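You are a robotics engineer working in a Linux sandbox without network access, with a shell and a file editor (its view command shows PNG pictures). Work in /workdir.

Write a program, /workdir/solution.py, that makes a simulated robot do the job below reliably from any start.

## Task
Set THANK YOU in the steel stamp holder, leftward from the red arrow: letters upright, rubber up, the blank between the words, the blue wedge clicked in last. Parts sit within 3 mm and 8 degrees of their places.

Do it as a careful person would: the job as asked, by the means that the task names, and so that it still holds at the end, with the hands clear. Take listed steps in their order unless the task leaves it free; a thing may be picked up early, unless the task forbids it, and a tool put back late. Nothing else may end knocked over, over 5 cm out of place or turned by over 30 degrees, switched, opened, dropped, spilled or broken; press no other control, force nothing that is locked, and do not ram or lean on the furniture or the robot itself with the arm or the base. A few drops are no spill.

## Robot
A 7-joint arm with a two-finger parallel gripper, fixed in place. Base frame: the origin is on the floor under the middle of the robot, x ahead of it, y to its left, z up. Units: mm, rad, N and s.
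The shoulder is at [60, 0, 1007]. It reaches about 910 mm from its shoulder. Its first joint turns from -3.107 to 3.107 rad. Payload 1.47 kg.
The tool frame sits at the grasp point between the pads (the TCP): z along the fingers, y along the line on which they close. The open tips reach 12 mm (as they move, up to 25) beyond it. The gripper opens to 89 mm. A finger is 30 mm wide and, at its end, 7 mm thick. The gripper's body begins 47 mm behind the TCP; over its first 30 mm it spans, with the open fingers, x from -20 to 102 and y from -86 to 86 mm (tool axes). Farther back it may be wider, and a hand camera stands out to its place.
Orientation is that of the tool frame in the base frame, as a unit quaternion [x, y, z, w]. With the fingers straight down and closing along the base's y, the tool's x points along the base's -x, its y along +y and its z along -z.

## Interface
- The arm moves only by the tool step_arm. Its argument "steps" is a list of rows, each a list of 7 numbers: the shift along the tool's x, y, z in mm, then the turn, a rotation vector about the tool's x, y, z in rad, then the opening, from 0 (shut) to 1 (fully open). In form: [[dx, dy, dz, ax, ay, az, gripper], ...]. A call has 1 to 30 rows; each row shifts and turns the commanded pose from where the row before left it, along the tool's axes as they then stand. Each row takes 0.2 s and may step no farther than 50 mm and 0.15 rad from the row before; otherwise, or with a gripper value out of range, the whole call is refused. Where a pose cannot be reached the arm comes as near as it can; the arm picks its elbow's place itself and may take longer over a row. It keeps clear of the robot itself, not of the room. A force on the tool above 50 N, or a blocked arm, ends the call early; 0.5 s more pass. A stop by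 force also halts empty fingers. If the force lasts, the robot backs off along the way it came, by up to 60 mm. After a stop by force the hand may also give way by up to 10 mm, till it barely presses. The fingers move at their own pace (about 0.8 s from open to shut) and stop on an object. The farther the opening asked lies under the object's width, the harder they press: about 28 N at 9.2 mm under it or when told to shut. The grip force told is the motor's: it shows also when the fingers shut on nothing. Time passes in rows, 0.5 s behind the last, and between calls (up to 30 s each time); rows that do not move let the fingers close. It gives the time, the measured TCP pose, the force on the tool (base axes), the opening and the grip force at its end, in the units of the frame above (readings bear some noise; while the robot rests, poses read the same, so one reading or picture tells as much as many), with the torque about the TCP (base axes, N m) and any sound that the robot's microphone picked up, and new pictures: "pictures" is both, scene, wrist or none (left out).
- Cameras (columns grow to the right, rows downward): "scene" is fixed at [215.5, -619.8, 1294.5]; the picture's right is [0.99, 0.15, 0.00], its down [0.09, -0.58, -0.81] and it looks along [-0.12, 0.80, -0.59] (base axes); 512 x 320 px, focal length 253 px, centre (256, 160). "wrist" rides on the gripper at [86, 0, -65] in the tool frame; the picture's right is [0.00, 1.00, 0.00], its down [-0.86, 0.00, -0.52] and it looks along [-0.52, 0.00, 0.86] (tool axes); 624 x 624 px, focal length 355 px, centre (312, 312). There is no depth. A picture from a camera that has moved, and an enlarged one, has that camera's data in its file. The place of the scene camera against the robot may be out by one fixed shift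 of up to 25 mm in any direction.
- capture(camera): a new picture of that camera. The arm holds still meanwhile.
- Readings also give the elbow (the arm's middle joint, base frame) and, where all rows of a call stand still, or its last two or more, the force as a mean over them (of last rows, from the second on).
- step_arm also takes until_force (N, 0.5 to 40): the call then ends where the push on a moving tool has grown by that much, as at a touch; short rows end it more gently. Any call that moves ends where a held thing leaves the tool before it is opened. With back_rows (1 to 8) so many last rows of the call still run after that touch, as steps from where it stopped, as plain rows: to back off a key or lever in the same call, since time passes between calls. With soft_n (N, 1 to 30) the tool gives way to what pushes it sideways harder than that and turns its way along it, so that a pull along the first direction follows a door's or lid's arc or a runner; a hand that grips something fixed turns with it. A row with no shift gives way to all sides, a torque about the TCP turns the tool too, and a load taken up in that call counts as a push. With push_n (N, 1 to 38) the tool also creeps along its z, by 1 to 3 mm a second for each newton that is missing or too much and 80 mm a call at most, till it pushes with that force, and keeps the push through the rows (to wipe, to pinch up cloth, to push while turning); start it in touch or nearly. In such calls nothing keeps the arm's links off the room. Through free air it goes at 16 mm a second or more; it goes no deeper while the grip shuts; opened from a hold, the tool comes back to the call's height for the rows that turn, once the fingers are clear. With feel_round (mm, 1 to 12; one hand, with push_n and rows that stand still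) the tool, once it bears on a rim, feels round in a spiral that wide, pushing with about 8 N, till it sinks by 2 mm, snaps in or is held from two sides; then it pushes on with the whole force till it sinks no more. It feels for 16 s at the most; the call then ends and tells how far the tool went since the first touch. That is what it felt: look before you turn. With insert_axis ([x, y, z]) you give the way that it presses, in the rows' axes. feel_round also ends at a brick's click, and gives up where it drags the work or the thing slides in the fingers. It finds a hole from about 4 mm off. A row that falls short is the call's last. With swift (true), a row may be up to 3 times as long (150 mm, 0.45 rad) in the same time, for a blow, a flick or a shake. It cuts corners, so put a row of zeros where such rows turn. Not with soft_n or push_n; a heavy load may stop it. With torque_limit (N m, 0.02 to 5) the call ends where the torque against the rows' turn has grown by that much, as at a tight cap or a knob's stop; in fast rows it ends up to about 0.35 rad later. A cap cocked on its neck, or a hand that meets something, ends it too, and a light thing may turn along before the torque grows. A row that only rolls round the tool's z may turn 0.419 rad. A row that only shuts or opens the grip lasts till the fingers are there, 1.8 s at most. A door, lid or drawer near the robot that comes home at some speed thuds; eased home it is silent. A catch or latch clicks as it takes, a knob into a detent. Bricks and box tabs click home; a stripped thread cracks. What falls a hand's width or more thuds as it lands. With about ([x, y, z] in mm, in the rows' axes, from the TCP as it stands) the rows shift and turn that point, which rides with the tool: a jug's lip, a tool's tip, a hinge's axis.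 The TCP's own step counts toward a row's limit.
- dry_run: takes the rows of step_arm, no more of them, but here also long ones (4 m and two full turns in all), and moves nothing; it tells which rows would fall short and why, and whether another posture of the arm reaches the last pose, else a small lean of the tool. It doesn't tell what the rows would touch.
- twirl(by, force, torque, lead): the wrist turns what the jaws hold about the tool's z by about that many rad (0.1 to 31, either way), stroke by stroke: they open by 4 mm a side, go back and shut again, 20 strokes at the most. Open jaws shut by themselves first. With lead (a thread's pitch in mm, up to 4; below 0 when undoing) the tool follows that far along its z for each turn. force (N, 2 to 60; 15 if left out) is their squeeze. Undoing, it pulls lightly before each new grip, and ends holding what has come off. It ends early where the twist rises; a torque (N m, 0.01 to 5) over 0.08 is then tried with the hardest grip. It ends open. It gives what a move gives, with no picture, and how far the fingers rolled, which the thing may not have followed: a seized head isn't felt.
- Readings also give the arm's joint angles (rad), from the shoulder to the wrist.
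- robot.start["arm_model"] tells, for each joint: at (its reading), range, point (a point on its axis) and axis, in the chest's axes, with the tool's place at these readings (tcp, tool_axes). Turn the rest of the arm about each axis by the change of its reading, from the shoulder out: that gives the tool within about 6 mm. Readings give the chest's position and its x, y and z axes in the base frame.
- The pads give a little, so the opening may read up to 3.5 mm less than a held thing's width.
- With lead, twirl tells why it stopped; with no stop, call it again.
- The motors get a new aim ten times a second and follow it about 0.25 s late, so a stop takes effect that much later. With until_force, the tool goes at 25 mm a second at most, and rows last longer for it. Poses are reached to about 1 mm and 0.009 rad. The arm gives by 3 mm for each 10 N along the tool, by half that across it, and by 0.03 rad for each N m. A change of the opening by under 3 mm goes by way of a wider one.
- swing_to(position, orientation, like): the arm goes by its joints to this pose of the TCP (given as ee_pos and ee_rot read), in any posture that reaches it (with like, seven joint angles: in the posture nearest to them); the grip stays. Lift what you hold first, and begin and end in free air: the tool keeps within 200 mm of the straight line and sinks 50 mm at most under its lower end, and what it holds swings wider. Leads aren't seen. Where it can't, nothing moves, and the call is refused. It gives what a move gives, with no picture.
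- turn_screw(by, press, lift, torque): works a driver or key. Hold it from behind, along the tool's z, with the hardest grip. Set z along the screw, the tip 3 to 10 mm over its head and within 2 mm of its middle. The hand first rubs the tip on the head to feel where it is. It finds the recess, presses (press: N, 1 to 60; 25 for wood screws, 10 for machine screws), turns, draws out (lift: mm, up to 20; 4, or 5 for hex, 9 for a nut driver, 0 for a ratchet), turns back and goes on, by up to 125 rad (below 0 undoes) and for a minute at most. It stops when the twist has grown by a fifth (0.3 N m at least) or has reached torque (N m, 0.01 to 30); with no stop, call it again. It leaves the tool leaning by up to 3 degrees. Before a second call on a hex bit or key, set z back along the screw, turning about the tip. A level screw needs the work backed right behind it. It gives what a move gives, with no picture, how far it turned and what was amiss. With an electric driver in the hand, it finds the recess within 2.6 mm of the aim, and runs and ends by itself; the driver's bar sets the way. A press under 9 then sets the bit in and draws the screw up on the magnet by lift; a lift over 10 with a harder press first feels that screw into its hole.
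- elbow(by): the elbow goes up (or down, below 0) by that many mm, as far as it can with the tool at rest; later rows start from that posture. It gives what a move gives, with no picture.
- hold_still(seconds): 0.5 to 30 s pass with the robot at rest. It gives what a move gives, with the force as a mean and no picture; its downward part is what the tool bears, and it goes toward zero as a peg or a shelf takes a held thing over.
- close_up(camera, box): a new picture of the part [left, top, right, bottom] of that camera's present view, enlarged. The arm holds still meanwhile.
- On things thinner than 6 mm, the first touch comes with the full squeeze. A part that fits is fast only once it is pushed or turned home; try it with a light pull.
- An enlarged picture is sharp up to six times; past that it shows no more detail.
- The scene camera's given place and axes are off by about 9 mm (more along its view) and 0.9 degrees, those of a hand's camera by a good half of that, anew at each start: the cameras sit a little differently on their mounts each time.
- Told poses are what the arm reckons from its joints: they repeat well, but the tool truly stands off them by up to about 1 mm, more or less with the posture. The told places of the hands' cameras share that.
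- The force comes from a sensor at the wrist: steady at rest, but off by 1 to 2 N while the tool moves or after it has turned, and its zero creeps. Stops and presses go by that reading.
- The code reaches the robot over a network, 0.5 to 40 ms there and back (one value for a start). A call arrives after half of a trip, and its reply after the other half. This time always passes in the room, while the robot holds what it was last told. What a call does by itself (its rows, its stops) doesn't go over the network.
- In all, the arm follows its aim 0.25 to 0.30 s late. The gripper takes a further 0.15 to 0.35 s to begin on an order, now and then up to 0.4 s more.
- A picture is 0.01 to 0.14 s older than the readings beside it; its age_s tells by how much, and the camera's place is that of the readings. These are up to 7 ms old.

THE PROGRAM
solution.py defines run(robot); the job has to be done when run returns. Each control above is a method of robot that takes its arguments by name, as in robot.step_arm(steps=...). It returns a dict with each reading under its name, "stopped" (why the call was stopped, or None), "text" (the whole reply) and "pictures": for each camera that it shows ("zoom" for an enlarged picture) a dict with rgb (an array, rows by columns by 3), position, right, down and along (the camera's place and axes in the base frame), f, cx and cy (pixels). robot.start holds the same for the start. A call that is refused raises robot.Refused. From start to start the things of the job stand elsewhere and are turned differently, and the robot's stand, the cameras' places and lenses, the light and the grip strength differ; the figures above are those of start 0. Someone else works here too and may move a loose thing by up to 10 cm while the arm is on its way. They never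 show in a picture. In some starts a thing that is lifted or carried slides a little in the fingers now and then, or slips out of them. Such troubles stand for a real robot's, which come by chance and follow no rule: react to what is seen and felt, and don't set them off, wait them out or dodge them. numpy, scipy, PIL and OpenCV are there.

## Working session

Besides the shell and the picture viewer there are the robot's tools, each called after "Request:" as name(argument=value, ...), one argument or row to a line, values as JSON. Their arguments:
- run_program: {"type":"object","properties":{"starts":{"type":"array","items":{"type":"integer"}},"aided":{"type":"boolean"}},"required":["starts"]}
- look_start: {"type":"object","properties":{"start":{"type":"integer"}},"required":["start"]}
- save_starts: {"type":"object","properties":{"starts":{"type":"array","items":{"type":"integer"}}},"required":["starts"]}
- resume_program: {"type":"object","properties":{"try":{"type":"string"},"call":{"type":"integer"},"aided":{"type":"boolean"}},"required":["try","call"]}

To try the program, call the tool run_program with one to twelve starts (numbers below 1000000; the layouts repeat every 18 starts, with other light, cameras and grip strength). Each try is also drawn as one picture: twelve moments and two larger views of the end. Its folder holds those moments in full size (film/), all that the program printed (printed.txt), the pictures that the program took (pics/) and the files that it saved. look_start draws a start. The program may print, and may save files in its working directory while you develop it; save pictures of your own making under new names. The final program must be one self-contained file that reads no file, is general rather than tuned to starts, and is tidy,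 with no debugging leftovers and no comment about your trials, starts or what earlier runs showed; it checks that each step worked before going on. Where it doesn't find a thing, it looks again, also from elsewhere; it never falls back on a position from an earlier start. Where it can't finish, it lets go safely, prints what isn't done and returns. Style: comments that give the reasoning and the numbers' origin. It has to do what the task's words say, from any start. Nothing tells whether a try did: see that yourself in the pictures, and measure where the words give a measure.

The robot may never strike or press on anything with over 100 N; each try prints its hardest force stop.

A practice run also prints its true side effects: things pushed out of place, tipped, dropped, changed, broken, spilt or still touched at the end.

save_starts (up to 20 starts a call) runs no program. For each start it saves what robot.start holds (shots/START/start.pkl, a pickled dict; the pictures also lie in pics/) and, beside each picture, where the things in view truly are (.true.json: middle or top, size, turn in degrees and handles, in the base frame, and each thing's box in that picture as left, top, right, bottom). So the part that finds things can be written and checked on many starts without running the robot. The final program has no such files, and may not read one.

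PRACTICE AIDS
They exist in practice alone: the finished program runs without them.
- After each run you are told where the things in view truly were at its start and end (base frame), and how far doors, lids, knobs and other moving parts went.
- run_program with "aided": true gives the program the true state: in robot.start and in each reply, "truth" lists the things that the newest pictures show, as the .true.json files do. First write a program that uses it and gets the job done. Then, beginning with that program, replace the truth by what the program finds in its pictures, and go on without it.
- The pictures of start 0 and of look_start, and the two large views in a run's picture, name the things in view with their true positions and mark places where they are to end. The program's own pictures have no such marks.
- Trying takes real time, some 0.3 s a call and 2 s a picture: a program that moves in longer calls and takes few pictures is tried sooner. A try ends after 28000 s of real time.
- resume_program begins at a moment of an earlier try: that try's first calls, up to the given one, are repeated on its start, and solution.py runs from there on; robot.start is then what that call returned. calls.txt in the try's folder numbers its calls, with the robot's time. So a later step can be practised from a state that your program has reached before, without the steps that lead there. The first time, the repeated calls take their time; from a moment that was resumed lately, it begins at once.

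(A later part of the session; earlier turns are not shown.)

```bash
cd /workdir && cat src/70_job.py
```

```text
def above(tool, height):
    """The pose raised by this much, and drawn in toward the robot if it would leave its reach."""
    inward = -level(bearing(tool.p - SHOULDER))
    poses = [tool.shifted(height * UP + by * inward) for by in (0, 20, 40)]
    return next((pose for pose in poses if in_reach(pose)), poses[0])


# ---------------------------------------------------------------------------------- the job
CARRY = 62.0            # a carried part's foot clears the tallest thing about, a wedge on the holder
LOOK_RADIUS = 58.0      # what one pair of close-ups covers: all that an upright hand could touch


class Job:
    def __init__(self, robot):
        self.arm = Arm(robot)
        self.table = None
        self.held = None            # the part in the hand, with its pose in the tool frame
        self.just_seen = None       # the middle of the latest close-ups, while nothing was touched
        self.surveys = 0
        self.failures = 0           # setbacks since a move was last brought to its end

    # ------------------------------------------------------------------------------ looking
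    def look_out(self, places, z):
        """Wide pictures straight down from those places (distance, azimuth) that the arm gets to."""
        for out, azimuth in places:
            with suppress(Setback):
                # This pitch keeps the fingers out of the picture's far half.
                self.arm.fly(aimed(np.r_[(SHOULDER + out * level(azimuth))[:2], z], azimuth, 0.62))
                yield self.arm.picture()

    def find_holder(self):
        """Search all round for the label, at the height at which the hand began, and calibrate on it."""
        ahead, z = bearing(self.arm.tool.p - SHOULDER), self.arm.tool.p[2]
        for view in self.look_out(grid([470, 580, 420], ahead + np.array([0, 0.5, -0.5, 1, -1, 1.5, -1.5])), z + 120):
            rough = find_label(view, z - np.arange(170, 470, 10.0))
            holder = rough and self.calibrate_on(rough)
            if holder:
                return holder
        raise GiveUp("the holder was not found")

    def calibrate_on(self, holder):
        """Look at the label from many sides; None if the pictures disagree, as when it was moved."""
        azimuth = bearing(holder.p - SHOULDER)
        across = azimuth + wrap(2 * (bearing(holder.R[:, 1]) - azimuth)) / 2
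        sightings = []
        for aside, pitch, slant in ((0, 0.45, 0.05), (0, 0, 0.4), (1.57, 0, 0.38), (1.57, 0.6, -0.25),
                                    (-1.2, 0.65, -0.3), (-1.57, 0, 0.38), (-1.57, -0.3, 0.65)):
            eye = holder([0, LABEL_Y, RIM]) + 270 * (np.cos(slant) * UP + np.sin(slant) * level(across + aside))
            tool = aimed(eye, across + aside, pitch)
            if not in_reach(tool):
                continue
            with suppress(Setback):
                self.arm.fly(tool)
                view = self.arm.close_up(holder(grid([-115, 115], [LABEL_Y - 25, LABEL_Y + 25], [RIM])))
                seen = find_label(view, holder.p[2] + np.arange(-30, 31, 6.0))
                marks = label_marks(view, seen) if seen else []
                if len(marks) > 4:
                    sightings.append((view, marks))
        if len(sightings) < 4:
            return None
        mount, holder, error = calibrate(sightings, holder)
        DEBUG("CAL", len(sightings), mount.p, turn_vector(mount.R) * 1000, holder(HOLDER_MIDDLE), error)
        if error > 0.8:
            return None
        # Most of what lies beside the holder is bare table, which gives the camera's colour cast.
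        beside = holder(grid(np.arange(-100, 101, 5), [-70, -50, 35, 50], [0]))
        colours = np.vstack([view.sample(view.rgb, beside) for view, _ in sightings])
        colours = colours[colours.min(1) > 30]
        self.arm.mount, self.arm.white = mount, np.median(colours / colours[:, 1:2], 0)
        return holder

    def sight_holder(self, view):
        """Update the holder's pose from the picture, wherever it is in it; tells whether it was seen."""
        pose = refit_holder(view, self.table.holder)
        if not pose:
            rough = find_label(view, [self.table.z])
            if rough:
                middle = view.point(view.pixels(rough([0, LABEL_Y, RIM])), self.table.z + RIM)
                rough = rough.shifted(middle - rough([0, LABEL_Y, RIM]))
                pose = refit_holder(view, rough) or rough
        if pose:
            self.table.follow_holder(pose)
        return bool(pose)

    def survey(self):
        """Map the table afresh, each time from other places, and look closely at what is new on it."""
        table, out, aside = self.table, (480, 560, 440)[self.surveys % 3], (0, 0.2)[self.surveys % 2]
        self.surveys += 1
        azimuth = bearing(table.holder.p - SHOULDER) + aside
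        views = list(self.look_out(grid([out], azimuth + np.linspace(0.9, -1.1, 5)), table.z + 440))
        if len(views) < 3:
            raise Setback("the table cannot be overlooked")
        for view in sorted(views, key=lambda view: norm(view.eye.p - table.holder.p)):
            if self.sight_holder(view):
                break
        spots = table.chart(views)
        if self.surveys > 1:        # parts in the slot merge on the map
            spots = [table.place(name).pose.p * [1, 1, 0] + table.z * UP for name in ("A", "O")] + spots
        DEBUG("MAP", table, views, spots)
        for _ in range(20):
            # Once all is found, only what might be in the hand's way is still worth a look.
            wanted = [part for part in table.parts if part.name in ROW + ["block"] and not table.is_set(part.name)]
            lost = sum(not table.part(name) for name in ROW) - sum(part.name == "block" for part in wanted)
            spots = [p for p in spots if lost > 0 or any(part.gap(p) < 130 for part in wanted)]
            if not spots:
                break
            group = np.array([p for p in spots if norm(p - spots[0]) < 80])
            centre = (group.min(0) + group.max(0) + spots[0]) / 3
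            with suppress(Setback):
                self.inspect(centre)
            spots = [p for p in spots[1:] if norm(p - centre) > LOOK_RADIUS - 8]

    def inspect(self, point):
        """Replace what is known around the point by what two close-ups, 170 mm apart, show there."""
        arm, table = self.arm, self.table
        centre = np.r_[point[:2], table.z]
        azimuth, out = bearing(centre - SHOULDER), norm((centre - SHOULDER)[:2])
        # Away from the holder and the rack the hand stays above bottles and the like.
        height = np.interp(min(fixture.gap(centre) for fixture in table.fixtures), [130, 230], [290, 430])
        middle = np.r_[(SHOULDER + np.clip(out - 50, 350, 720) * level(azimuth))[:2], table.z + height]
        eyes = [middle + side * 85 * level(azimuth + np.pi / 2) for side in (1, -1)]
        ring = centre + np.array([(LOOK_RADIUS + 18) * level(a) + z * UP for a, z in grid(np.arange(12) * np.pi / 6, [0, 38])])
        views = []
        for eye in sorted(eyes, key=lambda eye: norm(eye - arm.tool.p)):
            arm.fly(above(aimed(eye, azimuth, np.interp(out, [330, 500, 850], [0.1, 0.33, 0.6])), 0))
            views.append(arm.close_up(ring))
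        # Parts in the slot are measured against the label in the same pictures.
        holders = [pose for pose in (refit_holder(view, table.holder) for view in views) if pose]
        if holders:
            table.follow_holder(Pose(np.mean([pose.p for pose in holders], 0), holders[0].R))
        found = find_parts(views, centre, LOOK_RADIUS, table)
        DEBUG("PAIR", views, centre, found, table)
        single = {part.name for part in found} & set(STAMPS)
        table.parts = found + [old for old in table.parts if norm((old.pose.p - centre)[:2]) > LOOK_RADIUS - 8
                               and old.name not in single and all(new.gap(old.pose.p) > 2 for new in found)]
        self.just_seen = centre
        if holders: DEBUG("ROW", len(holders), [(p.name, table.place(p.name).pose.inverse(p.pose.p)[:2].round(1)) for p in table.parts if p.name in ROW and table.fixtures[0].gap(p.pose.p) < 0])

    def carried(self):
        """The held part, with its pose in the room."""
        return replace(self.held, pose=self.arm.tool @ self.held.pose)

    def look_in_hand(self):
        arm, part = self.arm, self.carried()
        view = arm.close_up(part.corners(9))
        pose = refit_held(view, part)
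        DEBUG("HAND", view, replace(part, pose=pose or part.pose), pose and [(pose.p - part.pose.p) @ arm.tool.R, np.degrees(turn_vector(pose.R @ part.pose.R.T) @ arm.tool.R)[1]], arm.opening)
        if not pose:
            raise Setback(f"{part.name} is not seen in the hand")
        self.held = replace(part, pose=arm.tool.inverse @ pose)

    # ------------------------------------------------------------------------------ handling
    def take(self, move):
        arm, part = self.arm, move.part
        self.just_seen = None
        arm.fly(above(move.tool, 130))
        arm.grip = move.opening / FULL_OPENING
        arm.move(move.tool.shifted(55 * UP))

        # A last look, as the part may have been moved meanwhile.
        view = arm.close_up(part.corners(12))
        nearer = [other for other in self.table.parts
                  if norm(other.pose.p - view.eye.p) < norm(part.pose.p - view.eye.p)]
        judge = BoxJudge(view, part.name, part.pose.p, unhidden(view, nearer, part.pose.p),
                         self.table.cover(part.pose.p), "shaded wood")
        pose, _ = settle(judge, part.pose, [1.5, 1.5, 0], [0, 0, 0.05])
        DEBUG("GLANCE", view, replace(part, pose=pose), (pose.p - part.pose.p) @ arm.tool.R, np.degrees(turn_vector(pose.R @ part.pose.R.T)), judge.fill(pose), arm.opening)
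        if judge.fill(pose, unseen=1) < 0.55 or norm(pose.p - part.pose.p) > 5:
            raise Setback(f"{part.name} is not where it was")

        # This look is from half as far as the pair from above, and from the very posture of the grasp.
        tool = move.tool.shifted(0.75 * (pose.p - part.pose.p))
        if arm.feel(tool, 5, stride=4):
            raise Setback(f"the hand met something on its way down to {part.name}")
        arm.set_opening(0)
        if abs(arm.opening - move.width) > 3.5:
            arm.set_opening(move.opening)
            raise Setback(f"the fingers did not shut on {part.name} as they should")
        grip = arm.tool.inverse @ part.pose.shifted(tool.p - move.tool.p)
        self.held = replace(part, pose=Pose(grip.p * [1, 0, 1], move.tool.R.T @ part.pose.R))
        if arm.feel(tool.shifted(15 * UP), 7, stride=3):
            self.release()
            raise Setback(f"{part.name} did not come up freely")
        self.table.parts.remove(part)
        arm.move(tool.shifted(CARRY * UP), stride=20)

    def carry(self, goal):
        """Move the held part there, level; a leaning hand turns by way of the upright."""
        arm = self.arm
        route = [goal]
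        if max(lean_of(arm.aim), lean_of(goal)) > 0.3:
            middle = (arm.aim.p + goal.p) / 2 + 15 * UP
            heading = bearing(middle - SHOULDER) + (twist_of(arm.aim) + twist_of(goal)) / 2
            route.insert(0, above(Pose(middle, hand_axes(heading)), 0))
        if arm.can_pass(route):
            for pose in route:
                arm.move(pose, stride=30)
        else:
            arm.move(above(arm.aim, 70))
            arm.fly(above(goal, 70))
            arm.move(goal)
        if arm.opening < 8:
            raise Setback(f"{self.held.name} has slipped out of the hand")

    def release(self):
        self.held = None
        self.arm.set_opening(self.arm.opening + 10)

    def withdraw(self):
        """Rise straight out from among the parts, then on to where the arm may swing, and open."""
        arm = self.arm
        low = self.table.z + 110 - arm.tool.p[2]
        if low > 0:
            arm.move(arm.aim.shifted(low * UP), stride=12)
        arm.grip = 1.0
        arm.move(above(arm.aim, max(self.table.z + 180 - arm.tool.p[2], 0)))

    def set_down(self, wished=None):
        """Stand the held part on bare table: as wished if the grip allows, else as upright as it does."""
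        arm, table = self.arm, self.table

        def end():
            patches = table.free_patches(table.obstacles())
            if not patches:
                raise GiveUp(f"there is no room to set {self.held.name} down")
            goals = [pose for patch in patches for pose in resting_poses(self.held, patch)]
            goals.sort(key=lambda pose: norm(turn_vector(pose.R @ self.held.pose.R.T @ arm.tool.R.T)) / 4
                       + norm(pose.p - arm.tool.p) / 1000 - uprightness(self.held, pose))
            for goal in filter(None, [wished, *goals]):
                tool = goal @ self.held.pose.inverse
                if (in_reach(tool) and lean_of(tool) < 1.2 and abs(tool.R[2, 1]) < 0.1
                        and clearance(tool[None], arm.opening, arm.opening + 10, table.obstacles(), table.z) > -1):
                    return tool
            return arm.tool.shifted(patches[0] - min(self.carried().corners(), key=UP.dot))

        self.carry(end().shifted(CARRY * UP))
        with suppress(Setback):     # it has to go down in any case
            self.look_in_hand()
        tool = end()
        if norm((tool.p - arm.tool.p)[:2]) > 10 or norm(turn_vector(tool.R.T @ arm.tool.R)) > 0.2:
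            self.carry(tool.shifted(CARRY * UP))
        if not arm.feel(tool.shifted(6 * UP), 4, stride=4):
            arm.feel(tool.shifted(-20 * UP), 2.5, stride=0.6)
        part = self.carried()
        DEBUG("DOWN", arm.tool.p - tool.p)
        self.release()
        table.parts.append(part)
        self.withdraw()
        self.inspect(part.pose.p)

    def line_up(self, move):
        """Look at the label and the held part from one pose, so that the camera's errors cancel.

        Returns the tool's pose that has the part at its place.
        """
        arm, table, name = self.arm, self.table, move.part.name
        way_round = table.place(name).pose.inverse @ move.goal

        def home():
            return table.place(name).pose @ way_round @ self.held.pose.inverse

        for _ in range(2):
            # From 165 mm the picture has 125 mm of label beside the part; these stretches hold enough marks.
            x = np.clip(table.holder.inverse(table.place(name).pose.p)[0], -35, 30)
            tool = home()
            ray = tool.R @ EYE_AXES @ [0, -0.34, 0.94]
            self.carry(Pose(table.holder([x, LABEL_Y - 6, RIM]) - 165 * ray - tool.R @ EYE, tool.R))
            pose = refit_holder(arm.close_up(table.holder(grid([x - 70, x + 70], [-34, -12], [RIM]))), table.holder)
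            if pose:
                DEBUG("LABEL", table.holder.inverse(pose.p), np.degrees(bearing(pose.R[:, 0])))
                table.follow_holder(pose)
                self.look_in_hand()
                return home()
            azimuth = bearing(table.holder.p - SHOULDER)
            self.carry(aimed(table.holder.p + 300 * UP + 30 * level(azimuth), azimuth, 0.2))
            if not self.sight_holder(arm.picture()):
                break
        raise Setback("the holder is not where it was")

    def insert(self, move):
        arm, table, name = self.arm, self.table, move.part.name
        home = self.line_up(move)
        room = clearance(home[None], move.width, move.width + 10, row_obstacles(name, table), table.z)
        DEBUG("ROOM", room)
        if room <= 0 or lean_of(home) > 0.5:
            raise Setback(f"{name} sits too badly in the hand to go into the slot")

        def at(along, across, up):
            return home.shifted(table.holder.R @ [along, across, up])

        # The part comes down 4 mm short of its neighbour; the wedge then goes to just off the end wall.
        depth, along = RIM - SLOT_FLOOR, -4.0
        arm.move(at(along, 0, 46), stride=20)
        if arm.feel(at(along, 0, depth + 7), 4, stride=3):
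            raise Setback(f"{name} met something above the slot")
        if name == "wedge":
            along = 0.7
        # At 8 N a letter's edges lead it in from 1 mm off; the wedge has only the slot's 0.8 of play.
        for across in (0, -0.5, 0.5, -1, 1, -0.25, 0.25, -0.75, 0.75, -1.5, 1.5, 0, -2.2, 2.2):
            arm.move(at(along, across, depth + 4), stride=2)
            arm.feel(at(along, across, -7), 8, stride=0.8)
            DEBUG("ENTER", across, (arm.tool.p - home.p) @ table.holder.R, int(np.sign(arm.tool.R[:, 1] @ table.holder.R[:, 1])))
            if arm.latched or arm.tool.p[2] - home.p[2] < depth - 5:
                break
        else:
            raise Setback(f"{name} did not find the slot")
        if name != "wedge":
            self.push_to_row(home, 2.5 if name == "U" else 1.2)
        table.parts.append(self.carried())
        self.release()
        if name == "wedge":
            self.press_wedge()
        self.withdraw()
        self.inspect(table.place(ROW[np.clip(ROW.index(name) - 1, 1, 7)]).pose.p)

    def push_to_row(self, home, beyond):
        """Lift the part off the slot's floor and push it to the row, by little more than it should need.

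        The holder stands loose and slides at about 4 N.
        """
        arm, ahead = self.arm, self.table.holder.R[:, 0]
        arm.move(arm.aim.shifted(1.5 * UP))
        for force in (3, 4.5):      # the sensor's drift or the slot's wall may end the first push early
            arm.feel(arm.aim.shifted(((home.p - arm.aim.p) @ ahead + beyond) * ahead), force, stride=0.5)
            DEBUG("SLIDE", (arm.tool.p - home.p) @ self.table.holder.R, arm.reply["stopped"] is not None)
            if (home.p - arm.tool.p) @ ahead < 0.8:
                break

    def press_wedge(self):
        """Press on the wedge with the shut fingertips, as letting go of it can spring its catch.

        It takes under 8 N as a rule.  The hand stands 9 mm outward, which keeps it off the U.
        """
        arm = self.arm
        top = self.table.place("wedge").pose([-9, 0, SIZES["wedge"][2] / 2])
        ready = Pose(top + (TIP + 11) * UP, hand_axes(heading_of(arm.aim.R)))
        arm.move(arm.aim.shifted((ready.p[2] + 3 - arm.aim.p[2]) * UP), stride=12)
        arm.set_opening(0)
        arm.move(ready)
        for force in (10, 18, 28):
            arm.feel(ready.shifted(-24 * UP), force, stride=0.85)
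            DEBUG("PRESS", force, arm.tool.p - ready.p, arm.reply["wrist_force"])
            arm.move(ready, stride=3)
            if arm.latched:
                return
        raise Setback("the wedge did not click")

    def free_hand(self):
        """After a setback: set down what is still held, and get clear."""
        arm = self.arm
        if self.held and arm.opening > 8:
            foot = self.carried().corners()[:, 2].min()
            arm.move(arm.aim.shifted(max(self.table.z + CARRY - foot, 0) * UP), stride=10)
            self.set_down()
        else:
            self.held = None
            self.withdraw()

    def let_go(self):
        """On giving up: what cannot be set down properly is lowered until it rests on something."""
        failures = (GiveUp, Setback, self.arm.robot.Refused)
        with suppress(*failures):
            self.free_hand()
        with suppress(*failures):
            if self.held:
                self.arm.feel(self.arm.aim.shifted((self.table.z - self.arm.aim.p[2]) * UP), 3)
                self.release()
                self.withdraw()

    # ------------------------------------------------------------------------------ the whole
    def undone(self):
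        return [name for name in ROW
                if not (self.table and self.table.is_set(name)) or name == "wedge" and not self.arm.latched]

    def step(self):
        """One move that brings the first part that is not yet set nearer to its place."""
        table, name = self.table, self.undone()[0]
        part = table.part(name) or table.part("block")
        if not part:
            raise Setback(f"{name} is not found")
        if self.just_seen is None or norm((part.pose.p - self.just_seen)[:2]) > 12:
            self.inspect(part.pose.p)
            return
        # A move that has failed twice gives way to the next best.
        moves = list(itertools.islice(next_transfers(part, table), 1 + self.failures // 2))
        if not moves:
            raise Setback(f"there is no way to get hold of {name}")
        move = moves[self.failures // 2 % len(moves)]
        DEBUG("MOVE", move.part.name, move.final, move.width, move.opening, np.degrees(np.arcsin(move.tool.R[2, 0])), (move.tool.inverse @ move.part.pose).p, move.goal.p)
        self.take(move)
        if move.final:
            self.insert(move)
        else:
            self.set_down(move.goal)
        self.failures = 0
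        if self.undone() in ([], ["wedge"]):
            self.inspect(table.place("A").pose.p)       # the row's first half has been out of sight for a while

    def work(self):
        self.table = Table(self.find_holder())
        upset = True
        # A smooth job takes 20 to 30 steps and one survey.
        for _ in range(120):
            try:
                if upset:
                    self.free_hand()
                    self.survey()
                    upset = False
                if not self.undone():
                    return
                self.step()
            except Setback as setback:
                print(f"Looking again: {setback}.")
                upset = True
                self.failures += 1
                if self.failures > 7:
                    break
        raise GiveUp("too many steps failed")


def run(robot):
    job = Job(robot)
    try:
        job.work()
        print("THANK YOU is set and the wedge has clicked in.")
    except (GiveUp, Setback, robot.Refused) as reason:
        if job.table:
            job.let_go()
        print(f"Not finished: {reason}.  Not set: {', '.join(job.undone())}.")
```

```bash
cd /workdir && cat src/45_table.py src/50_plan.py && cat dev/debug.py
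```

```text
# ---------------------------------------------------------------------------------- the table
class Table:
    """What is known of the table: a map made from wide pictures, and the things found on it."""
    STEP = 2.0

    def __init__(self, holder):
        self.holder, self.z = holder, holder.p[2]
        self.rack, self.room, self.parts = None, None, []
        span = np.arange(-720, 721, self.STEP)
        self.ground = sheet(holder.p[0] + span, holder.p[1] + span, self.z)

    def chart(self, views):
        """Map the rack and the bare room, forget parts that are gone, and list spots worth a look."""
        def agreed(images, height):
            """The least that the images show at this height, where they look down by 40 degrees or more."""
            points, layers = self.ground + height * UP, []
            for view, image in zip(views, images):
                values = view.sample(np.dstack([image, view.open]).astype(np.float32), points)
                steep = norm(points - view.eye.p) < 1.55 * (view.eye.p[2] - self.z)
                layers.append(np.where(steep & (values[..., 1] > 0.99), values[..., 0], np.nan))
            return np.nan_to_num(np.fmin.reduce(layers))

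        self.rack = self.find_rack(agreed([view.colours["rack"] for view in views], SIZES["rack"][2]))
        bare = agreed([view.colours["plain"] * view.smooth for view in views], 0) > 0.5
        self.room = self.STEP * cv2.distanceTransform(bare.astype(np.uint8), cv2.DIST_L2, 5)
        images = [self.small_things(view) for view in views]
        solid = np.max([agreed(images, height) for height in (12, 26, 40)], 0)
        strength = blur(solid.astype(np.float32), 4.5 / self.STEP)
        self.parts = [part for part in self.parts if self.read(strength, part.pose.p) > 0.35]
        spots = [p for p in peaks(solid, self.ground, 0.35)
                 if 220 < norm((p - SHOULDER)[:2]) < 900 and all(part.gap(p) > 4 for part in self.parts)]
        # The likeliest spots lie near the holder or the rack, with these or bare table around them.
        away = np.min([fixture.gap(self.ground) for fixture in self.fixtures], 0).astype(np.float32)
        tidy = blur((bare | (away < 5)).astype(np.float32), 35 / self.STEP)
        promise = np.minimum(strength, 0.7) + np.minimum(tidy, 0.6) - np.maximum(away, 120) / 400
        return sorted(spots, key=lambda p: -self.read(promise, p))

    def read(self, layer, points):
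        return lookup(layer, (points - self.ground[0, 0])[..., :2] / self.STEP)

    def small_things(self, view):
        """Where the picture has a part's colour; the floor and cardboard have it too, but are wider."""
        off_rack = ~view.outline(self.rack.corners(3)) if self.rack else True
        coloured = (view.colours["plain"] * view.open < 0.5) & off_rack
        scale = view.f / (view.eye.p[2] - self.z)
        wide = cv2.dilate(cv2.erode(cv2.medianBlur(coloured.astype(np.uint8), 7), disc(35 * scale)), disc(39 * scale))
        # From afar a letter's wood and rubber blend into the rack's colour.
        colour = sum(view.colours[name] for name in ("wood", "rubber", "blue")) + view.colours["rack"] * off_rack
        return colour * (1 - wide * view.open)

    def find_rack(self, brown):
        half = SIZES["rack"] / 2
        vote = blur(brown.astype(np.float32), 1.5)
        inside = grid(np.linspace(-0.9, 0.9, 12), np.linspace(-0.9, 0.9, 9), [0]) * half
        border = np.vstack([grid(np.linspace(-1, 1, 30), [-1, 1], [0]), grid([-1, 1], np.linspace(-1, 1, 20), [0])])

        def share(x, points):
            return self.read(vote, flat_pose(np.insert(x, 2, self.z, -1))(points)).mean(-1)

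        def score(x):
            return 2 * share(x, inside) + share(x, border * (half - 3)) - share(x, border * (half + 3))

        middle = self.ground.reshape(-1, 3)[blur(vote, 50 / self.STEP).argmax()]
        guesses = grid(*(m + np.arange(-32, 33, 8) for m in middle[:2]), np.radians(np.arange(0, 180, 4)))
        x, rating = climb(score, guesses[score(guesses).argmax()], [5, 5, 0.04])
        DEBUG("rack", x, rating)
        return Thing("rack", flat_pose(np.insert(x, 2, self.z + half[2]))) if rating > 1.3 else None

    @property
    def fixtures(self):
        holder = Thing("holder", Pose(self.holder(HOLDER_MIDDLE), self.holder.R))
        return [holder, self.rack] if self.rack else [holder]

    def follow_holder(self, pose):
        """Note the holder's new pose; what stands in it has gone along."""
        change, box = pose @ self.holder.inverse, self.fixtures[0]
        self.parts = [replace(part, pose=change @ part.pose) if box.gap(part.pose.p) < 0 else part
                      for part in self.parts]
        self.holder = pose

    def obstacles(self, part=None):
        return self.fixtures + [other for other in self.parts if other is not part]

    def supports(self, point):
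        """The levels (of a part's foot, of what hides the foot) that are possible at this place."""
        levels, gaps = [], [fixture.gap(point) for fixture in self.fixtures]
        for fixture, gap, floor in zip(self.fixtures, gaps, (SLOT_FLOOR, POCKET_FLOOR)):
            if gap < 0:
                levels += [(floor, fixture.size[2]), (fixture.size[2], 0)]
        if min(gaps) > -5:
            levels.append((0, -5))
        return [(self.z + floor, self.z + cover) for floor, cover in levels]

    def cover(self, point):
        """The level below which a part at this place may be out of sight."""
        return max(cover for _, cover in self.supports(point))

    def free_patches(self, things):
        """Up to three bare places for a part, clear of these things, where the arm turns most freely."""
        points, room = self.ground[::10, ::10].reshape(-1, 3), self.room[::10, ::10].ravel()
        room = np.min([room, *(thing.gap(points) for thing in things)], 0)
        out = norm((points - SHOULDER)[:, :2])
        merit = np.minimum(room, 100) - 0.3 * abs(out - 500) - 0.1 * norm(points - self.holder.p)
        merit[(room < 35) | (out < 330) | (out > 670)] = -np.inf
        patches = []
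        while len(patches) < 3 and merit.max() > -np.inf:
            patches.append(points[merit.argmax()])
            merit[norm(points - patches[-1]) < 70] = -np.inf
        return patches

    def place(self, name):
        """A part at its place: the row is packed against the arrow's end, the wedge against the other."""
        size = SIZES.get(name, LETTER_SIZE)
        x = size[0] / 2 - SLOT_END if name == "wedge" else SLOT_END - size[0] * (ROW.index(name) + 0.5)
        return Thing(name, Pose(self.holder([x, 0, SLOT_FLOOR + size[2] / 2]), self.holder.R))

    def part(self, name):
        """The part of that name; of several, the nearest to its place."""
        place = self.place(name).pose.p if name in ROW else self.holder.p
        return min((part for part in self.parts if part.name == name),
                   key=lambda part: norm(part.pose.p - place), default=None)

    def offset(self, name):
        """Where the part was last seen, from its place and in the holder's axes."""
        return self.place(name).pose.inverse(self.part(name).pose.p)

    def is_set(self, name):
        """Whether it is within the task's 3 mm and 8 degrees; the U must also leave the wedge room."""
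        if name not in ROW or not self.part(name):
            return False
        if name == "U" and not self.is_set("wedge") and END_PLAY + self.offset(name)[0] < 1:
            return False
        return norm(self.offset(name)) < 3 and any(
            norm(turn_vector(self.holder.R.T @ pose.R)) < np.radians(8) for pose in self.part(name).twins())


# ---------------------------------------------------------------------------------- planning
MARGIN = 1.5            # room to keep beyond the hand's boxes, which are 1 mm too large themselves


@dataclass(frozen=True, eq=False)
class Transfer:
    """One move of a part: the tool's pose as it takes the part, and where the part is to end."""
    part: Thing
    tool: Pose
    width: float
    opening: float
    goal: Pose
    final: bool


def clearance(tools, width, opening, things, table_z):
    """For each tool pose, the least room between the hand and anything else (separating axes)."""
    middles, halves = hand_boxes(opening, stroke=(opening - width) / 2 + 1)
    down = tools.R[:, 2]
    room = tools.p[:, 2] + (down @ middles.T - abs(down) @ halves.T).min(1) - table_z
    for thing in things:
        near = np.flatnonzero((room > 0) & (thing.gap(tools.p) < 160))
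        box = tools[near].inverse @ thing.pose
        own = np.swapaxes(box.R, 1, 2)
        axes = np.concatenate([np.broadcast_to(np.eye(3), own.shape), own, *(np.cross(a, own) for a in np.eye(3))], 1)
        axes = axes / (norm(axes)[..., None] + 1e-6)
        gaps = (abs(axes @ box.p[..., None] - axes @ middles.T) - abs(axes) @ halves.T
                - (abs(axes @ box.R) @ thing.size / 2)[..., None])
        room[near] = np.minimum(room[near], gaps.max(1).min(1))
    return room


def grasps(part, table):
    """All free ways to take the part, as (axis gripped, opening, tool poses, their merits)."""
    found, foot = [], part.corners()[:, 2].min()
    for axis in np.flatnonzero(abs(part.pose.R[2]) < 0.6):
        closing = part.pose.R[:, axis]
        # At this offset the part stands 3 mm proud of the 30 mm pads, to meet its neighbour first.
        offset = 18 - part.size[0] / 2
        side, pitch, shift, height = grid([-1, 1], np.radians([-35, -28, -14, 0, 14, 28, 40, 50, 56, 62]),
                                          offset * np.array([-1.4, -1, -0.5, 0, 0.5, 1, 1.4]),
                                          [2.5, 6, 11, 17, 20.5]).T
        heading = bearing(closing) + side * np.pi / 2
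        roll = turn(np.arcsin(closing[2]) * level(bearing(closing) - np.pi / 2))
        axes = roll @ hand_axes(heading, pitch)
        rise = foot + height + 16 * abs(np.sin(pitch)) - part.pose.p[2]
        tips = part.pose.p + spin(heading)[..., 0] * shift[:, None] + np.outer(rise, roll[:, 2])
        tools = Pose(tips - TIP * axes[..., 2], axes)

        face = np.roll(grid([0], *[np.linspace(-0.46, 0.46, 12)] * 2), axis, 1) * part.size
        on_pad = (tools.inverse @ part.pose)(face)
        hold = ((abs(on_pad[..., 0]) < 15) & (on_pad[..., 2] < TIP)).mean(1) * part.size.prod() / part.size[axis]
        usable = (hold > 105) & in_reach(tools)
        tools, merit = tools[usable], (np.minimum(hold, 240) / 60 - 3 * abs(pitch))[usable]
        for play in (12, 6):
            room = clearance(tools, part.size[axis], part.size[axis] + play, table.obstacles(part), table.z)
            free = room > MARGIN
            if free.any():
                found.append((axis, part.size[axis] + play, tools[free],
                              (merit + 0.4 * np.minimum(room, play / 2))[free]))
    return found


def transfers(part, ways, goals, table, final=False):
    """For each goal that some grasp serves, the best such move; best first."""
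    things, rated = table.obstacles(part), []
    if final:
        things = row_obstacles(part.name, table, part)
    for goal in goals:
        options = []
        for axis, opening, tools, merit in ways:
            ends = goal @ part.pose.inverse @ tools
            # Only a grip across the slot centres the part as finely as the slot's play asks.
            fit = in_reach(ends) & (abs(ends.R[:, 2, 1]) < 0.05)
            fit &= (lean_of(ends) < 0.3) & (axis == 1) if final else lean_of(ends) < 1.1
            fit[fit] = clearance(ends[fit], part.size[axis], part.size[axis] + 10, things, table.z) > MARGIN
            if fit.any():
                worth = np.where(fit, merit - 0.3 * abs(twist_of(ends)) - 3 * lean_of(ends) ** 2, -np.inf)
                options.append((worth.max(), Transfer(part, tools[worth.argmax()], part.size[axis], opening, goal, final)))
        rated += sorted(options, key=lambda option: -option[0])[:1]
    return [move for _, move in sorted(rated, key=lambda option: -option[0])]


def row_obstacles(name, table, part=None):
    """What the hand must miss at this part's place; the parts before it will be pushed up tight."""
    before = ROW[:ROW.index(name)]
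    return [thing for thing in table.obstacles(part) if thing.name not in before] + [table.place(n) for n in before]


def uprightness(part, pose=None):
    """1 for standing, 0 for lying, -1 for upside down."""
    up = (pose or part.pose).R[2, 2]
    return round(abs(up) if part.name == "blank" else up)


def resting_poses(part, patch):
    rests = [np.eye(3)] + [turn(np.pi / 2 * normal) for normal in NORMALS if not normal[2]] + [turn([np.pi, 0, 0])]
    return [Pose(patch + abs(rest[2]) @ part.size / 2 * UP, spin(yaw) @ rest)
            for rest in rests for yaw in np.radians(np.arange(0, 360, 30))]


def advance(part, table):
    """Moves that get the part into its place or, if it is down, nearer to standing."""
    ways = grasps(part, table)
    if uprightness(part) == 1:
        if part.name in ROW:
            yield from transfers(part, ways, table.place(part.name).twins(), table, final=True)
        return
    for patch in table.free_patches(table.obstacles(part)):
        goals = [pose for pose in resting_poses(part, patch) if uprightness(part, pose) > uprightness(part)]
        yield from transfers(part, ways, goals, table)


def clear_away(part, table):
    """Moves that set the part down on a free patch, no less upright than it is."""
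    ways = grasps(part, table)
    for patch in table.free_patches(table.obstacles()):
        goals = [pose for pose in resting_poses(part, patch) if uprightness(part, pose) >= uprightness(part)]
        yield from transfers(part, ways, goals, table)


def next_transfers(part, table):
    """Moves to try in turn: what is in the slot too soon, out of it; the part ahead; the part to a
    patch from which it goes ahead; a neighbour out of the way."""
    without = copy.copy(table)
    without.parts = [other for other in table.parts if other is not part]
    done = list(itertools.takewhile(table.is_set, ROW))
    for other in sorted(without.parts, key=lambda other: table.holder.inverse(other.pose.p)[0]):
        if other.name not in done and table.fixtures[0].gap(other.pose.p) < 0:
            yield from clear_away(other, table)
    yield from advance(part, table)
    for move in clear_away(part, table):
        if any(advance(replace(part, pose=move.goal), without)):
            yield move
    for other in sorted(without.parts, key=lambda other: (table.is_set(other.name), norm(other.pose.p - part.pose.p))):
        if other.name in ROW + ["block"] and norm(other.pose.p - part.pose.p) < 70:
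            yield from clear_away(other, table)




import pickle, time, builtins, traceback
np.set_printoptions(precision=2,suppress=True,linewidth=200,legacy='1.25')
_S=dict(f=None,n=0,calls=0,dump=[],truth={})
def _draw(v,things):
    im=np.ascontiguousarray(v.rgb.astype(np.uint8))
    for t in things:
        px=v.pixels(t.corners())
        for i,j in itertools.combinations(range(8),2):
            if (CORNERS[i]!=CORNERS[j]).sum()==1: cv2.line(im,tuple((px[i]*16).astype(int).tolist()),tuple((px[j]*16).astype(int).tolist()),(0,255,0) if CORNERS[i,2]+CORNERS[j,2]==2 else (0,255,255),1,cv2.LINE_AA,4)
        cv2.putText(im,t.name,tuple(px.max(0).astype(int).tolist()),0,.5,(255,255,0))
    return im
def _pk(x):
    if isinstance(x,View): return ('View',dict(rgb=cv2.imencode('.png',x.rgb.astype(np.uint8))[1],f=x.f,cx=x.middle[0]+.5,cy=x.middle[1]+.5,position=x.told.p,right=x.told.R[:,0],down=x.told.R[:,1],along=x.told.R[:,2]),_pk(x.tool),x.opening,_pk(x.told.inverse@x.eye),x.white)
    if isinstance(x,Pose): return ('Pose',x.p,x.R)
    if isinstance(x,Thing): return ('Thing',x.name,_pk(x.pose))
    if isinstance(x,Table): return ('Table',_pk(x.holder),_pk(x.rack),_pk(x.parts))
    if isinstance(x,list): return [_pk(y) for y in x]
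    return x
def _sh(x):
    if isinstance(x,(View,Table)): return ''
    if isinstance(x,Thing): return f'{x.name}{x.pose.p.round(1)}y{np.degrees(bearing(x.pose.R[:,0])):.0f}u{x.pose.R[2,2]:.2f}'
    if isinstance(x,(list,tuple)): return ' '.join(_sh(y) for y in x)
    if isinstance(x,float): return f'{x:.2f}'
    return str(x)
def DEBUG(*a):
    if not _S['f']: _S['f']=open('dbg.txt','w'); _S['d']=open('dump.pkl','wb')
    if a[0] in('PAIR','HAND','GLANCE','MAP','LABELV'):
        pickle.dump((_S['calls'],_pk(list(a))),_S['d']); _S['d'].flush()
        if a[0]=='MAP': a=('MAP',len(a[3]))
    builtins.print(f"[{_S['calls']}]",_sh(a),file=_S['f'],flush=True)
def print(*a):
    builtins.print(*a); DEBUG('PRINT',*a); _S.setdefault('p',[]).append(a)
    if _S['p'][-3:]==[a]*3: raise GiveUp('DEV: same setback thrice')
class Spy:
    def __init__(s,r): s.r=r; s.start=r.start if 'wrist' in r.start['pictures'] else {**r.start,'pictures':r.capture(camera='wrist')['pictures']}; s.Refused=r.Refused
    def __getattr__(s,n):
        def f(**k):
            _S['calls']+=1
            try: o=getattr(s.r,n)(**k)
            except s.Refused as e: DEBUG('REFUSED',n,str(e)[:150]); raise
            if o.get('stopped') and 'until_force' not in k: DEBUG('STOP',n,o['stopped'])
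            elif o.get('stopped') and 'push' not in o['stopped'] and 'force' not in o['stopped']: DEBUG('STOP',n,o['stopped'])
            for l in o['text'].splitlines():
                if l.startswith('heard') or 'out of reach' in l or 'fall short' in l: DEBUG('TEXT',n,l[:200])
            for t in o.get('truth',[]):
                if 'block' in t['name'] or 'wedge' in t['name'] or 'stamp' in t['name']:
                    k=(t['centre'],t['yaw'],t['tilt'])
                    if _S['truth'].get(t['name'])!=k: DEBUG('   true',t['name'],k)
                    _S['truth'][t['name']]=k
            return o
        return f
_run=run
def run(robot):
    t=time.process_time()
    try: _run(Spy(robot))
    except Exception: DEBUG(traceback.format_exc()); raise
    finally: DEBUG('CPU',time.process_time()-t)
```

```bash
cd /workdir && ls runs && grep "\] X" runs/028*/dbg.txt | cut -c1-220
```

```text
002_start1
003_start3
004_start0
005_start3
006_start0
007_start0
008_start0
009_start3
009_start7
010_start9
011_start6
011_start8
012_start6
013_start6
014_start6
015_start6
015_start7
016_start6
016_start7
017_start0
017_start6
018_start6
019_start0
020_start0
021_start19
021_start20
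021_start21
021_start22
021_start23
021_start25
022_start20
023_start21
023_start26
023_start27
023_start28
023_start29
023_start30
024_start26
025_start26
026_start26
027_start26
028_start26
[5] X 0.0 490 [-0.2  0.4  9.7] [-0.9 -0.6 -7.7] [ 0.04 -0.43 -0.23] [(734, 128, 786, 45, 0), (659, 120, 767, -45, 0)] None
[6] X 0.1 496 [-1.   0.3  9.3] [-0.8 -1.  -7.6] [-0.01 -0.48 -0.26] [(734, 128, 786, 45, 0), (659, 120, 767, -45, 0)] None
[7] X 0.2 503 [-2.3  0.3  8.5] [-2.2 -1.6 -9.2] [ 0.05 -0.41 -0.23] [(734, 128, 786, 45, 0), (659, 120, 767, -45, 0)] None
[8] X 0.3 509 [-3.2  0.6  8.1] [-1.8 -0.7 -8.8] [ 0.11 -0.41 -0.05] [(734, 128, 786, 45, 0), (659, 120, 767, -45, 0)] None
[9] X 0.4 516 [-4.5  0.4  7.7] [ 1.  -0.  -7.4] [ 0.09 -0.45 -0.04] [(734, 128, 786, 45, 1), (659, 120, 767, -45, 0)] None
[10] X lift -0.1 518 [-2.2 -0.6  0.6] [0.1 0.2 3.3] [-0.08  0.07 -0.02] [(732, 127, 791, 44, 2), (657, 121, 770, -46, 1)] None
[20] X 1.4 558 [-4.1  0.5  7.9] [-0.7 -1.5 -8.3] [-0.03 -0.52  0.01] [(735, 129, 787, 44, 1), (659, 122, 767, -46, 0)] None
[21] X lift -0.1 561 [-2.3  0.5 -0.3] [0.2 0.1 3.5] [-0.03  0.04  0.01] [(734, 127, 792, 44, 3), (659, 121, 771, -46, 2)] None
[32] X lift -0.2 603 [-2.3  0.3 -0.3] [0.  0.  3.8] [-0.14  0.1  -0.01] [(734, 128, 792, 44, 3), (659, 122, 771, -46, 1)] None
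[42] X 3.4 643 [-4.2  0.8  7.8] [ 0.6 -0.2 -8.5] [ 0.2  -0.49 -0.01] [(737, 130, 787, 44, 2), (662, 124, 767, -46, 0)] None
[43] X lift -0.2 646 [-2.6  0.1  1.9] [-0.1 -0.1  3.6] [-0.08  0.07 -0.01] [(735, 129, 791, 44, 2), (660, 123, 769, -46, 1)] None
[54] X lift 0.0 687 [-2.8 -0.   2. ] [0.  0.1 3.3] [ 0.02 -0.04 -0.03] [(736, 130, 791, 44, 3), (661, 124, 769, -46, 1)] None
[64] X 5.4 726 [-4.1  0.2  7.8] [ 1.   0.3 -7.2] [-0.04 -0.48 -0.23] [(739, 133, 788, 44, 2), (664, 126, 767, -46, 0)] None
[65] X lift -0.4 729 [-2.8 -0.3 -0.3] [ 0.3 -0.   3.2] [-0.01  0.01  0.04] [(737, 131, 793, 44, 4), (662, 125, 770, -46, 2)] None
[76] X lift -0.2 771 [-2.6  0.1  1.4] [-0.1  0.   3.5] [-0.03  0.   -0.05] [(738, 132, 792, 44, 3), (663, 126, 769, -46, 1)] None
[86] X 7.4 811 [-4.   0.1  8. ] [-1.  -1.5 -9.5] [-0.   -0.59  0.03] [(742, 136, 788, 44, 2), (666, 129, 767, -46, 0)] None
[87] X lift -0.1 813 [-2.4 -0.7  1.8] [-0.3 -0.1  3.8] [-0.05  0.04 -0.01] [(740, 134, 791, 44, 3), (665, 128, 769, -46, 1)] None
[98] X lift -0.4 855 [-2.6 -0.5  0.7] [ 0.1 -0.2  3.7] [-0.09  0.02  0.  ] [(740, 135, 792, 44, 3), (665, 129, 769, -46, 2)] None
[108] X 9.4 894 [-4.2  0.6  7.8] [-0.1 -0.6 -7.9] [ 0.11 -0.52 -0.02] [(744, 137, 789, 44, 1), (669, 131, 767, -46, 0)] None
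[109] X lift -0.3 897 [-2.8 -0.3  1.5] [-0.1 -0.4  3.5] [-0.05 -0.05 -0.02] [(742, 136, 792, 44, 2), (667, 130, 769, -46, 1)] None
[120] X lift -0.3 938 [-2.6 -0.8  1.9] [-0.3  0.   3.4] [ 0.08 -0.09 -0.05] [(743, 138, 792, 44, 1), (668, 132, 769, -46, 1)] None
[130] X 11.4 978 [-4.5  0.9  8.4] [-0.2  0.4 -8.3] [ 0.02 -0.23 -0.02] [(748, 140, 789, 44, 0), (672, 133, 767, -46, 0)] None
[131] X lift -0.4 980 [-2.8 -0.2  1.6] [-0.  -0.1  0.6] [-0.02 -0.02  0.  ] [(747, 139, 789, 44, 0), (672, 133, 767, -46, 0)] None
[132] X up 982 [-2.1 -0.  -8.6] [0.2 0.1 0.1] [ 0.01 -0.03  0.  ] [(747, 139, 789, 44, 0), (672, 133, 767, -46, 0)] None
```

```bash
cd /workdir && for r in 024 025 026 027; do echo == $r; grep "\] X" runs/$r*/dbg.txt | cut -c1-170 | awk 'NR<=14'; done
```

```text
== 024
[0] X start [  0.9   1.3 -54.7] [ 0.   0.  -0.3] [0. 0. 0.] 34.00 [(733, 128, 786, 45, 0), (658, 120, 767, -45, 0)] None
[2] X touch [-0.5 -0.3 10.6] [ 0.1 -0.4 -0.7] [-0.05 -0.03  0.01] 34.00 [(733, 128, 786, 45, 0), (658, 120, 767, -45, 0)] stopped in row 17: the force on the tool chan
[3] X off [-0.5 -0.3 10.6] [ 0.1 -0.4 -0.4] [-0.04 -0.03  0.  ] 34.00 [(733, 128, 786, 45, 0), (658, 120, 767, -45, 0)] None
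[4] X shut [-0.5 -0.3 10.1] [ 0.4 -0.1 -0.6] [-0.03 -0.01  0.01] 22.10 [(733, 128, 786, 45, 0), (658, 120, 767, -45, 0)] None
[5] X 0.00 [-0.5 -0.3 10.1] [-1.1 -1.3 -3.4] [-0.01 -0.05  0.  ] 22.10 [(733, 128, 786, 45, 0), (658, 120, 767, -45, 0)] None
[6] X 0.04 [-1.1 -0.3 10. ] [-0.3 -0.1 -4.8] [ 0.08 -0.43 -0.02] 22.10 [(733, 128, 786, 45, 0), (658, 120, 767, -45, 0)] None
[7] X 0.08 [-2.2 -0.3  9.3] [-1.3 -1.5 -5.9] [-0.02 -0.41 -0.25] 22.10 [(733, 128, 786, 45, 0), (658, 120, 767, -45, 0)] None
[8] X 0.12 [-3.2 -0.3  8.6] [-0.6 -0.3 -6.1] [ 0.05 -0.44 -0.22] 22.10 [(734, 128, 786, 45, 0), (658, 120, 767, -45, 0)] None
[9] X 0.16 [-4.4 -0.2  8.3] [-0.7 -0.6 -6.9] [ 0.05 -0.44 -0.24] 22.10 [(734, 128, 786, 45, 0), (658, 120, 767, -45, 0)] None
[10] X 0.20 [-5.6 -0.1  7.7] [-1.1 -0.8 -7.9] [ 0.06 -0.39 -0.25] 22.10 [(734, 128, 786, 45, 0), (658, 120, 767, -45, 0)] None
[11] X 0.24 [-6.6 -0.2  7.4] [-0.4 -1.  -9.4] [ 0.01 -0.47 -0.27] 22.10 [(734, 128, 786, 45, 0), (658, 120, 767, -45, 0)] None
[12] X 0.28 [-7.6 -0.1  7.1] [-0.7 -1.1 -9.5] [ 0.08 -0.44 -0.25] 22.10 [(734, 128, 786, 45, 0), (658, 120, 767, -45, 0)] None
[13] X 0.32 [-8.7 -0.3  6.8] [ -1.1  -1.3 -10.7] [ 0.06 -0.48 -0.26] 22.10 [(734, 128, 786, 45, 0), (658, 120, 767, -45, 0)] None
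[14] X 0.36 [-9.9 -0.1  6.5] [ -1.7  -1.8 -12.4] [ 0.13 -0.48 -0.23] 22.10 [(734, 128, 786, 45, 0), (658, 120, 767, -45, 0)] None
== 025
[1] X start [ -0.   -0.6 -54.7] 0.00 [ 0. -0. -0.] [-0.02 -0.01  0.  ] 30.00 [(733, 128, 786, 45, 0), (658, 120, 767, -45, 0)] None
[3] X touch [-0.1  0.1 10.3] 0.00 [ 0.  0. -1.] [-0.   -0.04  0.01] 30.00 [(733, 128, 786, 45, 0), (658, 120, 767, -45, 0)] stopped in row 18: the force on the tool chan
[5] X shut [-0.1 -0.2  9.1] 0.00 [ 0. -0.  0.] [ 0.01  0.02 -0.02] 18.10 [(733, 128, 786, 45, 0), (657, 120, 767, -45, 0)] None
[6] X 0.00 [-0.1 -0.2  9.1] 0.00 [-1.  2. -4.] [-0.08 -0.06 -0.03] 18.10 [(733, 128, 786, 45, 0), (657, 120, 767, -45, 0)] None
[7] X 0.05 [0.1 0.4 9.4] 0.03 [ 0. -1. -6.] [-0.56 -0.1  -0.21] 18.50 [(733, 128, 786, 45, 0), (657, 120, 767, -45, 0)] None
[8] X 0.10 [0.3 1.4 9.1] 0.09 [-1. -2. -8.] [-0.9  -0.1  -0.22] 19.50 [(733, 127, 786, 45, 1), (657, 120, 767, -45, 0)] None
[9] X 0.15 [0.3 3.1 8.2] 0.14 [ -1.  -2. -10.] [-0.93 -0.03 -0.02] 20.40 [(732, 126, 786, 45, 1), (657, 119, 767, -45, 0)] None
[10] X 0.20 [0.6 4.4 7.7] 0.20 [ -0.  -2. -11.] [-0.78 -0.09 -0.05] 21.60 [(732, 126, 786, 45, 1), (657, 119, 767, -45, 0)] None
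[12] X 0.25 [0.5 5.6 6.9] 0.25 [  1.  -5. -12.] [-0.81 -0.11  0.  ] 22.50 [(732, 126, 786, 45, 2), (656, 119, 767, -45, 0)] None
[13] X 0.30 [0.4 6.6 6.5] 0.31 [  1.  -4. -15.] [-0.72 -0.22 -0.08] 23.10 [(732, 126, 786, 45, 2), (656, 119, 767, -45, 0)] None
[14] X 0.35 [1.1 9.9 6.1] 0.36 [  1.  -3. -17.] [-0.83 -0.14  0.04] 23.90 [(730, 124, 786, 44, 3), (655, 118, 767, -46, 0)] None
[15] X 0.40 [ 1.2 11.1  5.8] 0.41 [ -0.  -1. -20.] [-0.72 -0.18 -0.07] 24.80 [(730, 123, 786, 44, 3), (655, 118, 767, -46, 0)] None
[17] X 0.45 [ 1.  12.2  5.1] 0.46 [  2.  -2. -21.] [-0.72 -0.36 -0.09] 25.20 [(730, 123, 786, 44, 3), (655, 118, 767, -46, 0)] None
[18] X 0.50 [ 1.  13.8  4.9] 0.51 [  1.  -2. -23.] [-0.67 -0.26 -0.08] 25.60 [(730, 123, 786, 44, 4), (655, 118, 767, -46, 0)] None
== 026
[1] X start [ -0.1   0.4 -55. ] 0.00 [ 0. -0. -0.] [-0.01  0.    0.  ] 30.00 [(733, 128, 786, 45, 0), (658, 120, 767, -45, 0)] None
[3] X touch [-0.2  0.2 10.3] 0.00 [ 0.  0. -1.] [ 0.01 -0.05  0.  ] 30.00 [(733, 128, 786, 45, 0), (658, 120, 767, -45, 0)] stopped in row 16: the force on the tool chan
[5] X shut [-0.4 -0.1  9.1] 0.00 [ 0. -0.  0.] [ 0.02 -0.04 -0.03] 18.10 [(733, 128, 786, 45, 0), (657, 120, 767, -45, 0)] None
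[6] X 0.03 t490 [-0.4  0.3  9.2] 0.02 [ 1. -1. -4.] [-0.35 -0.   -0.08] 18.10 [(733, 128, 786, 45, 0), (657, 120, 767, -45, 0)] None
[9] X 0.12 t492 [0.  2.3 8.8] 0.11 [ -1.  -3. -12.] [-0.98 -0.17  0.  ] 19.90 [(732, 127, 786, 45, 1), (657, 120, 767, -45, 0)] None
[12] X 0.18 t506 [0.  4.5 8. ] 0.19 [ -4.   3. -23.] [-0.84 -0.28  0.  ] 19.50 [(732, 126, 786, 45, 6), (657, 120, 767, -45, 0)] None
[15] X 0.24 t520 [-0.   6.3  7.3] 0.24 [ -4.   4. -24.] [-0.87 -0.17 -0.21] 19.50 [(731, 126, 786, 45, 9), (657, 120, 767, -45, 0)] None
[18] X 0.30 t534 [0.1 7.8 7. ] 0.30 [ -3.   1. -20.] [-0.67 -0.18  0.05] 19.90 [(731, 125, 786, 45, 11), (657, 120, 767, -45, 0)] None
[21] X 0.33 t547 [-0.2  9.8  6.8] 0.33 [  1.  -3. -11.] [-0.47 -0.06 -0.02] 19.90 [(730, 124, 786, 45, 13), (656, 119, 767, -45, 0)] None
[24] X 0.36 t561 [-0.9 11.7  6.7] 0.35 [-1.  2. -6.] [-0.56  0.09 -0.1 ] 19.50 [(728, 124, 786, 45, 15), (655, 119, 767, -45, 0)] None
[27] X 0.42 t575 [-1.4 11.4  6.4] 0.42 [ 0.  1. -3.] [-0.47  0.11 -0.07] 19.50 [(729, 125, 787, 45, 18), (656, 121, 767, -45, 0)] None
[30] X 0.48 t585 [-0.8 12.4  6.3] 0.47 [-1.  1. -6.] [-0.73  0.08 -0.19] 19.50 [(729, 125, 787, 44, 22), (657, 122, 767, -46, 0)] None
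[33] X 0.57 t599 [-0.3 15.4  6.5] 0.58 [ -3.   2. -13.] [-0.52  0.01 -0.01] 19.50 [(729, 124, 787, 44, 28), (657, 122, 767, -46, 0)] None
[36] X 0.66 t612 [-0.6 18.   6.4] 0.67 [ -5.   3. -19.] [-0.43 -0.14  0.11] 19.50 [(728, 124, 787, 44, 32), (658, 122, 767, -46, 0)] None
== 027
[1] X start [ -0.   -0.6 -55. ] 0.00 [-0. -0. -0.] [-0.02  0.02 -0.01] 34.00 [(733, 128, 786, 45, 0), (658, 120, 767, -45, 0)] None
[3] X touch [ 0.1 -0.2 10.8] 0.00 [-0. -0. -1.] [-0.04  0.   -0.01] 34.00 [(733, 128, 786, 45, 0), (658, 120, 767, -45, 0)] stopped in row 16: the force on the tool chan
[5] X shut [ 0.3 -0.3  9.6] 0.00 [-0.  0. -0.] [0.01 0.01 0.  ] 22.10 [(734, 128, 786, 45, 0), (658, 120, 767, -45, 0)] None
[6] X 0.03 t487 [ 0.3 -0.5  9.8] -0.02 [-1. -0. -4.] [ 0.41  0.01 -0.06] 22.10 [(734, 128, 786, 45, 0), (658, 120, 767, -45, 0)] None
[9] X 0.12 t493 [ 0.4 -2.3  8.7] -0.12 [ -5.   1. -15.] [ 1.03 -0.26 -0.26] 24.40 [(734, 128, 786, 45, 1), (658, 121, 767, -45, 0)] None
[12] X 0.12 t507 [ 0.4 -2.4  8.7] -0.13 [ -6.   2. -23.] [ 1.09 -0.17 -0.34] 24.40 [(734, 129, 786, 45, 1), (658, 121, 767, -45, 0)] None
[15] X 0.12 t521 [ 0.5 -2.3  8.7] -0.13 [ -4.   5. -21.] [ 0.87 -0.18 -0.38] 24.40 [(734, 129, 786, 45, 1), (658, 121, 767, -45, 0)] None
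[18] X 0.12 t534 [ 0.4 -2.4  8.7] -0.13 [ -2.   7. -18.] [ 0.77 -0.16 -0.15] 24.40 [(734, 129, 786, 45, 1), (658, 121, 767, -45, 0)] None
[21] X 0.12 t548 [-2.2 -1.7  8.3] -0.11 [ -0.  -0. -12.] [ 0.73 -0.01  0.02] 24.40 [(732, 126, 786, 44, 0), (656, 119, 767, -46, 0)] None
[24] X 0.12 t562 [ 1.4 -6.9  8.6] -0.12 [-2. -1. -6.] [ 0.81  0.12 -0.08] 24.40 [(731, 132, 786, 45, 1), (655, 125, 767, -45, 0)] None
[27] X 0.12 t576 [-1.1 -1.1  8.5] -0.12 [-1.  1. -4.] [ 0.77  0.1  -0.02] 24.40 [(733, 127, 786, 44, 1), (657, 119, 767, -46, 0)] None
[30] X 0.12 t590 [ 0.1 -2.5  8.5] -0.12 [-3.  2. -6.] [ 0.74 -0.01 -0.15] 24.40 [(733, 128, 786, 45, 1), (658, 121, 767, -45, 0)] None
[33] X 0.12 t603 [ 0.  -2.6  8.5] -0.12 [ -5.   2. -15.] [ 0.86 -0.19 -0.19] 24.40 [(733, 128, 786, 45, 1), (658, 121, 767, -45, 0)] None
[36] X 0.12 t617 [ 0.4 -2.7  8.5] -0.12 [ -8.   1. -20.] [ 0.91 -0.26 -0.22] 24.40 [(733, 129, 786, 45, 1), (658, 121, 767, -45, 0)] None
```

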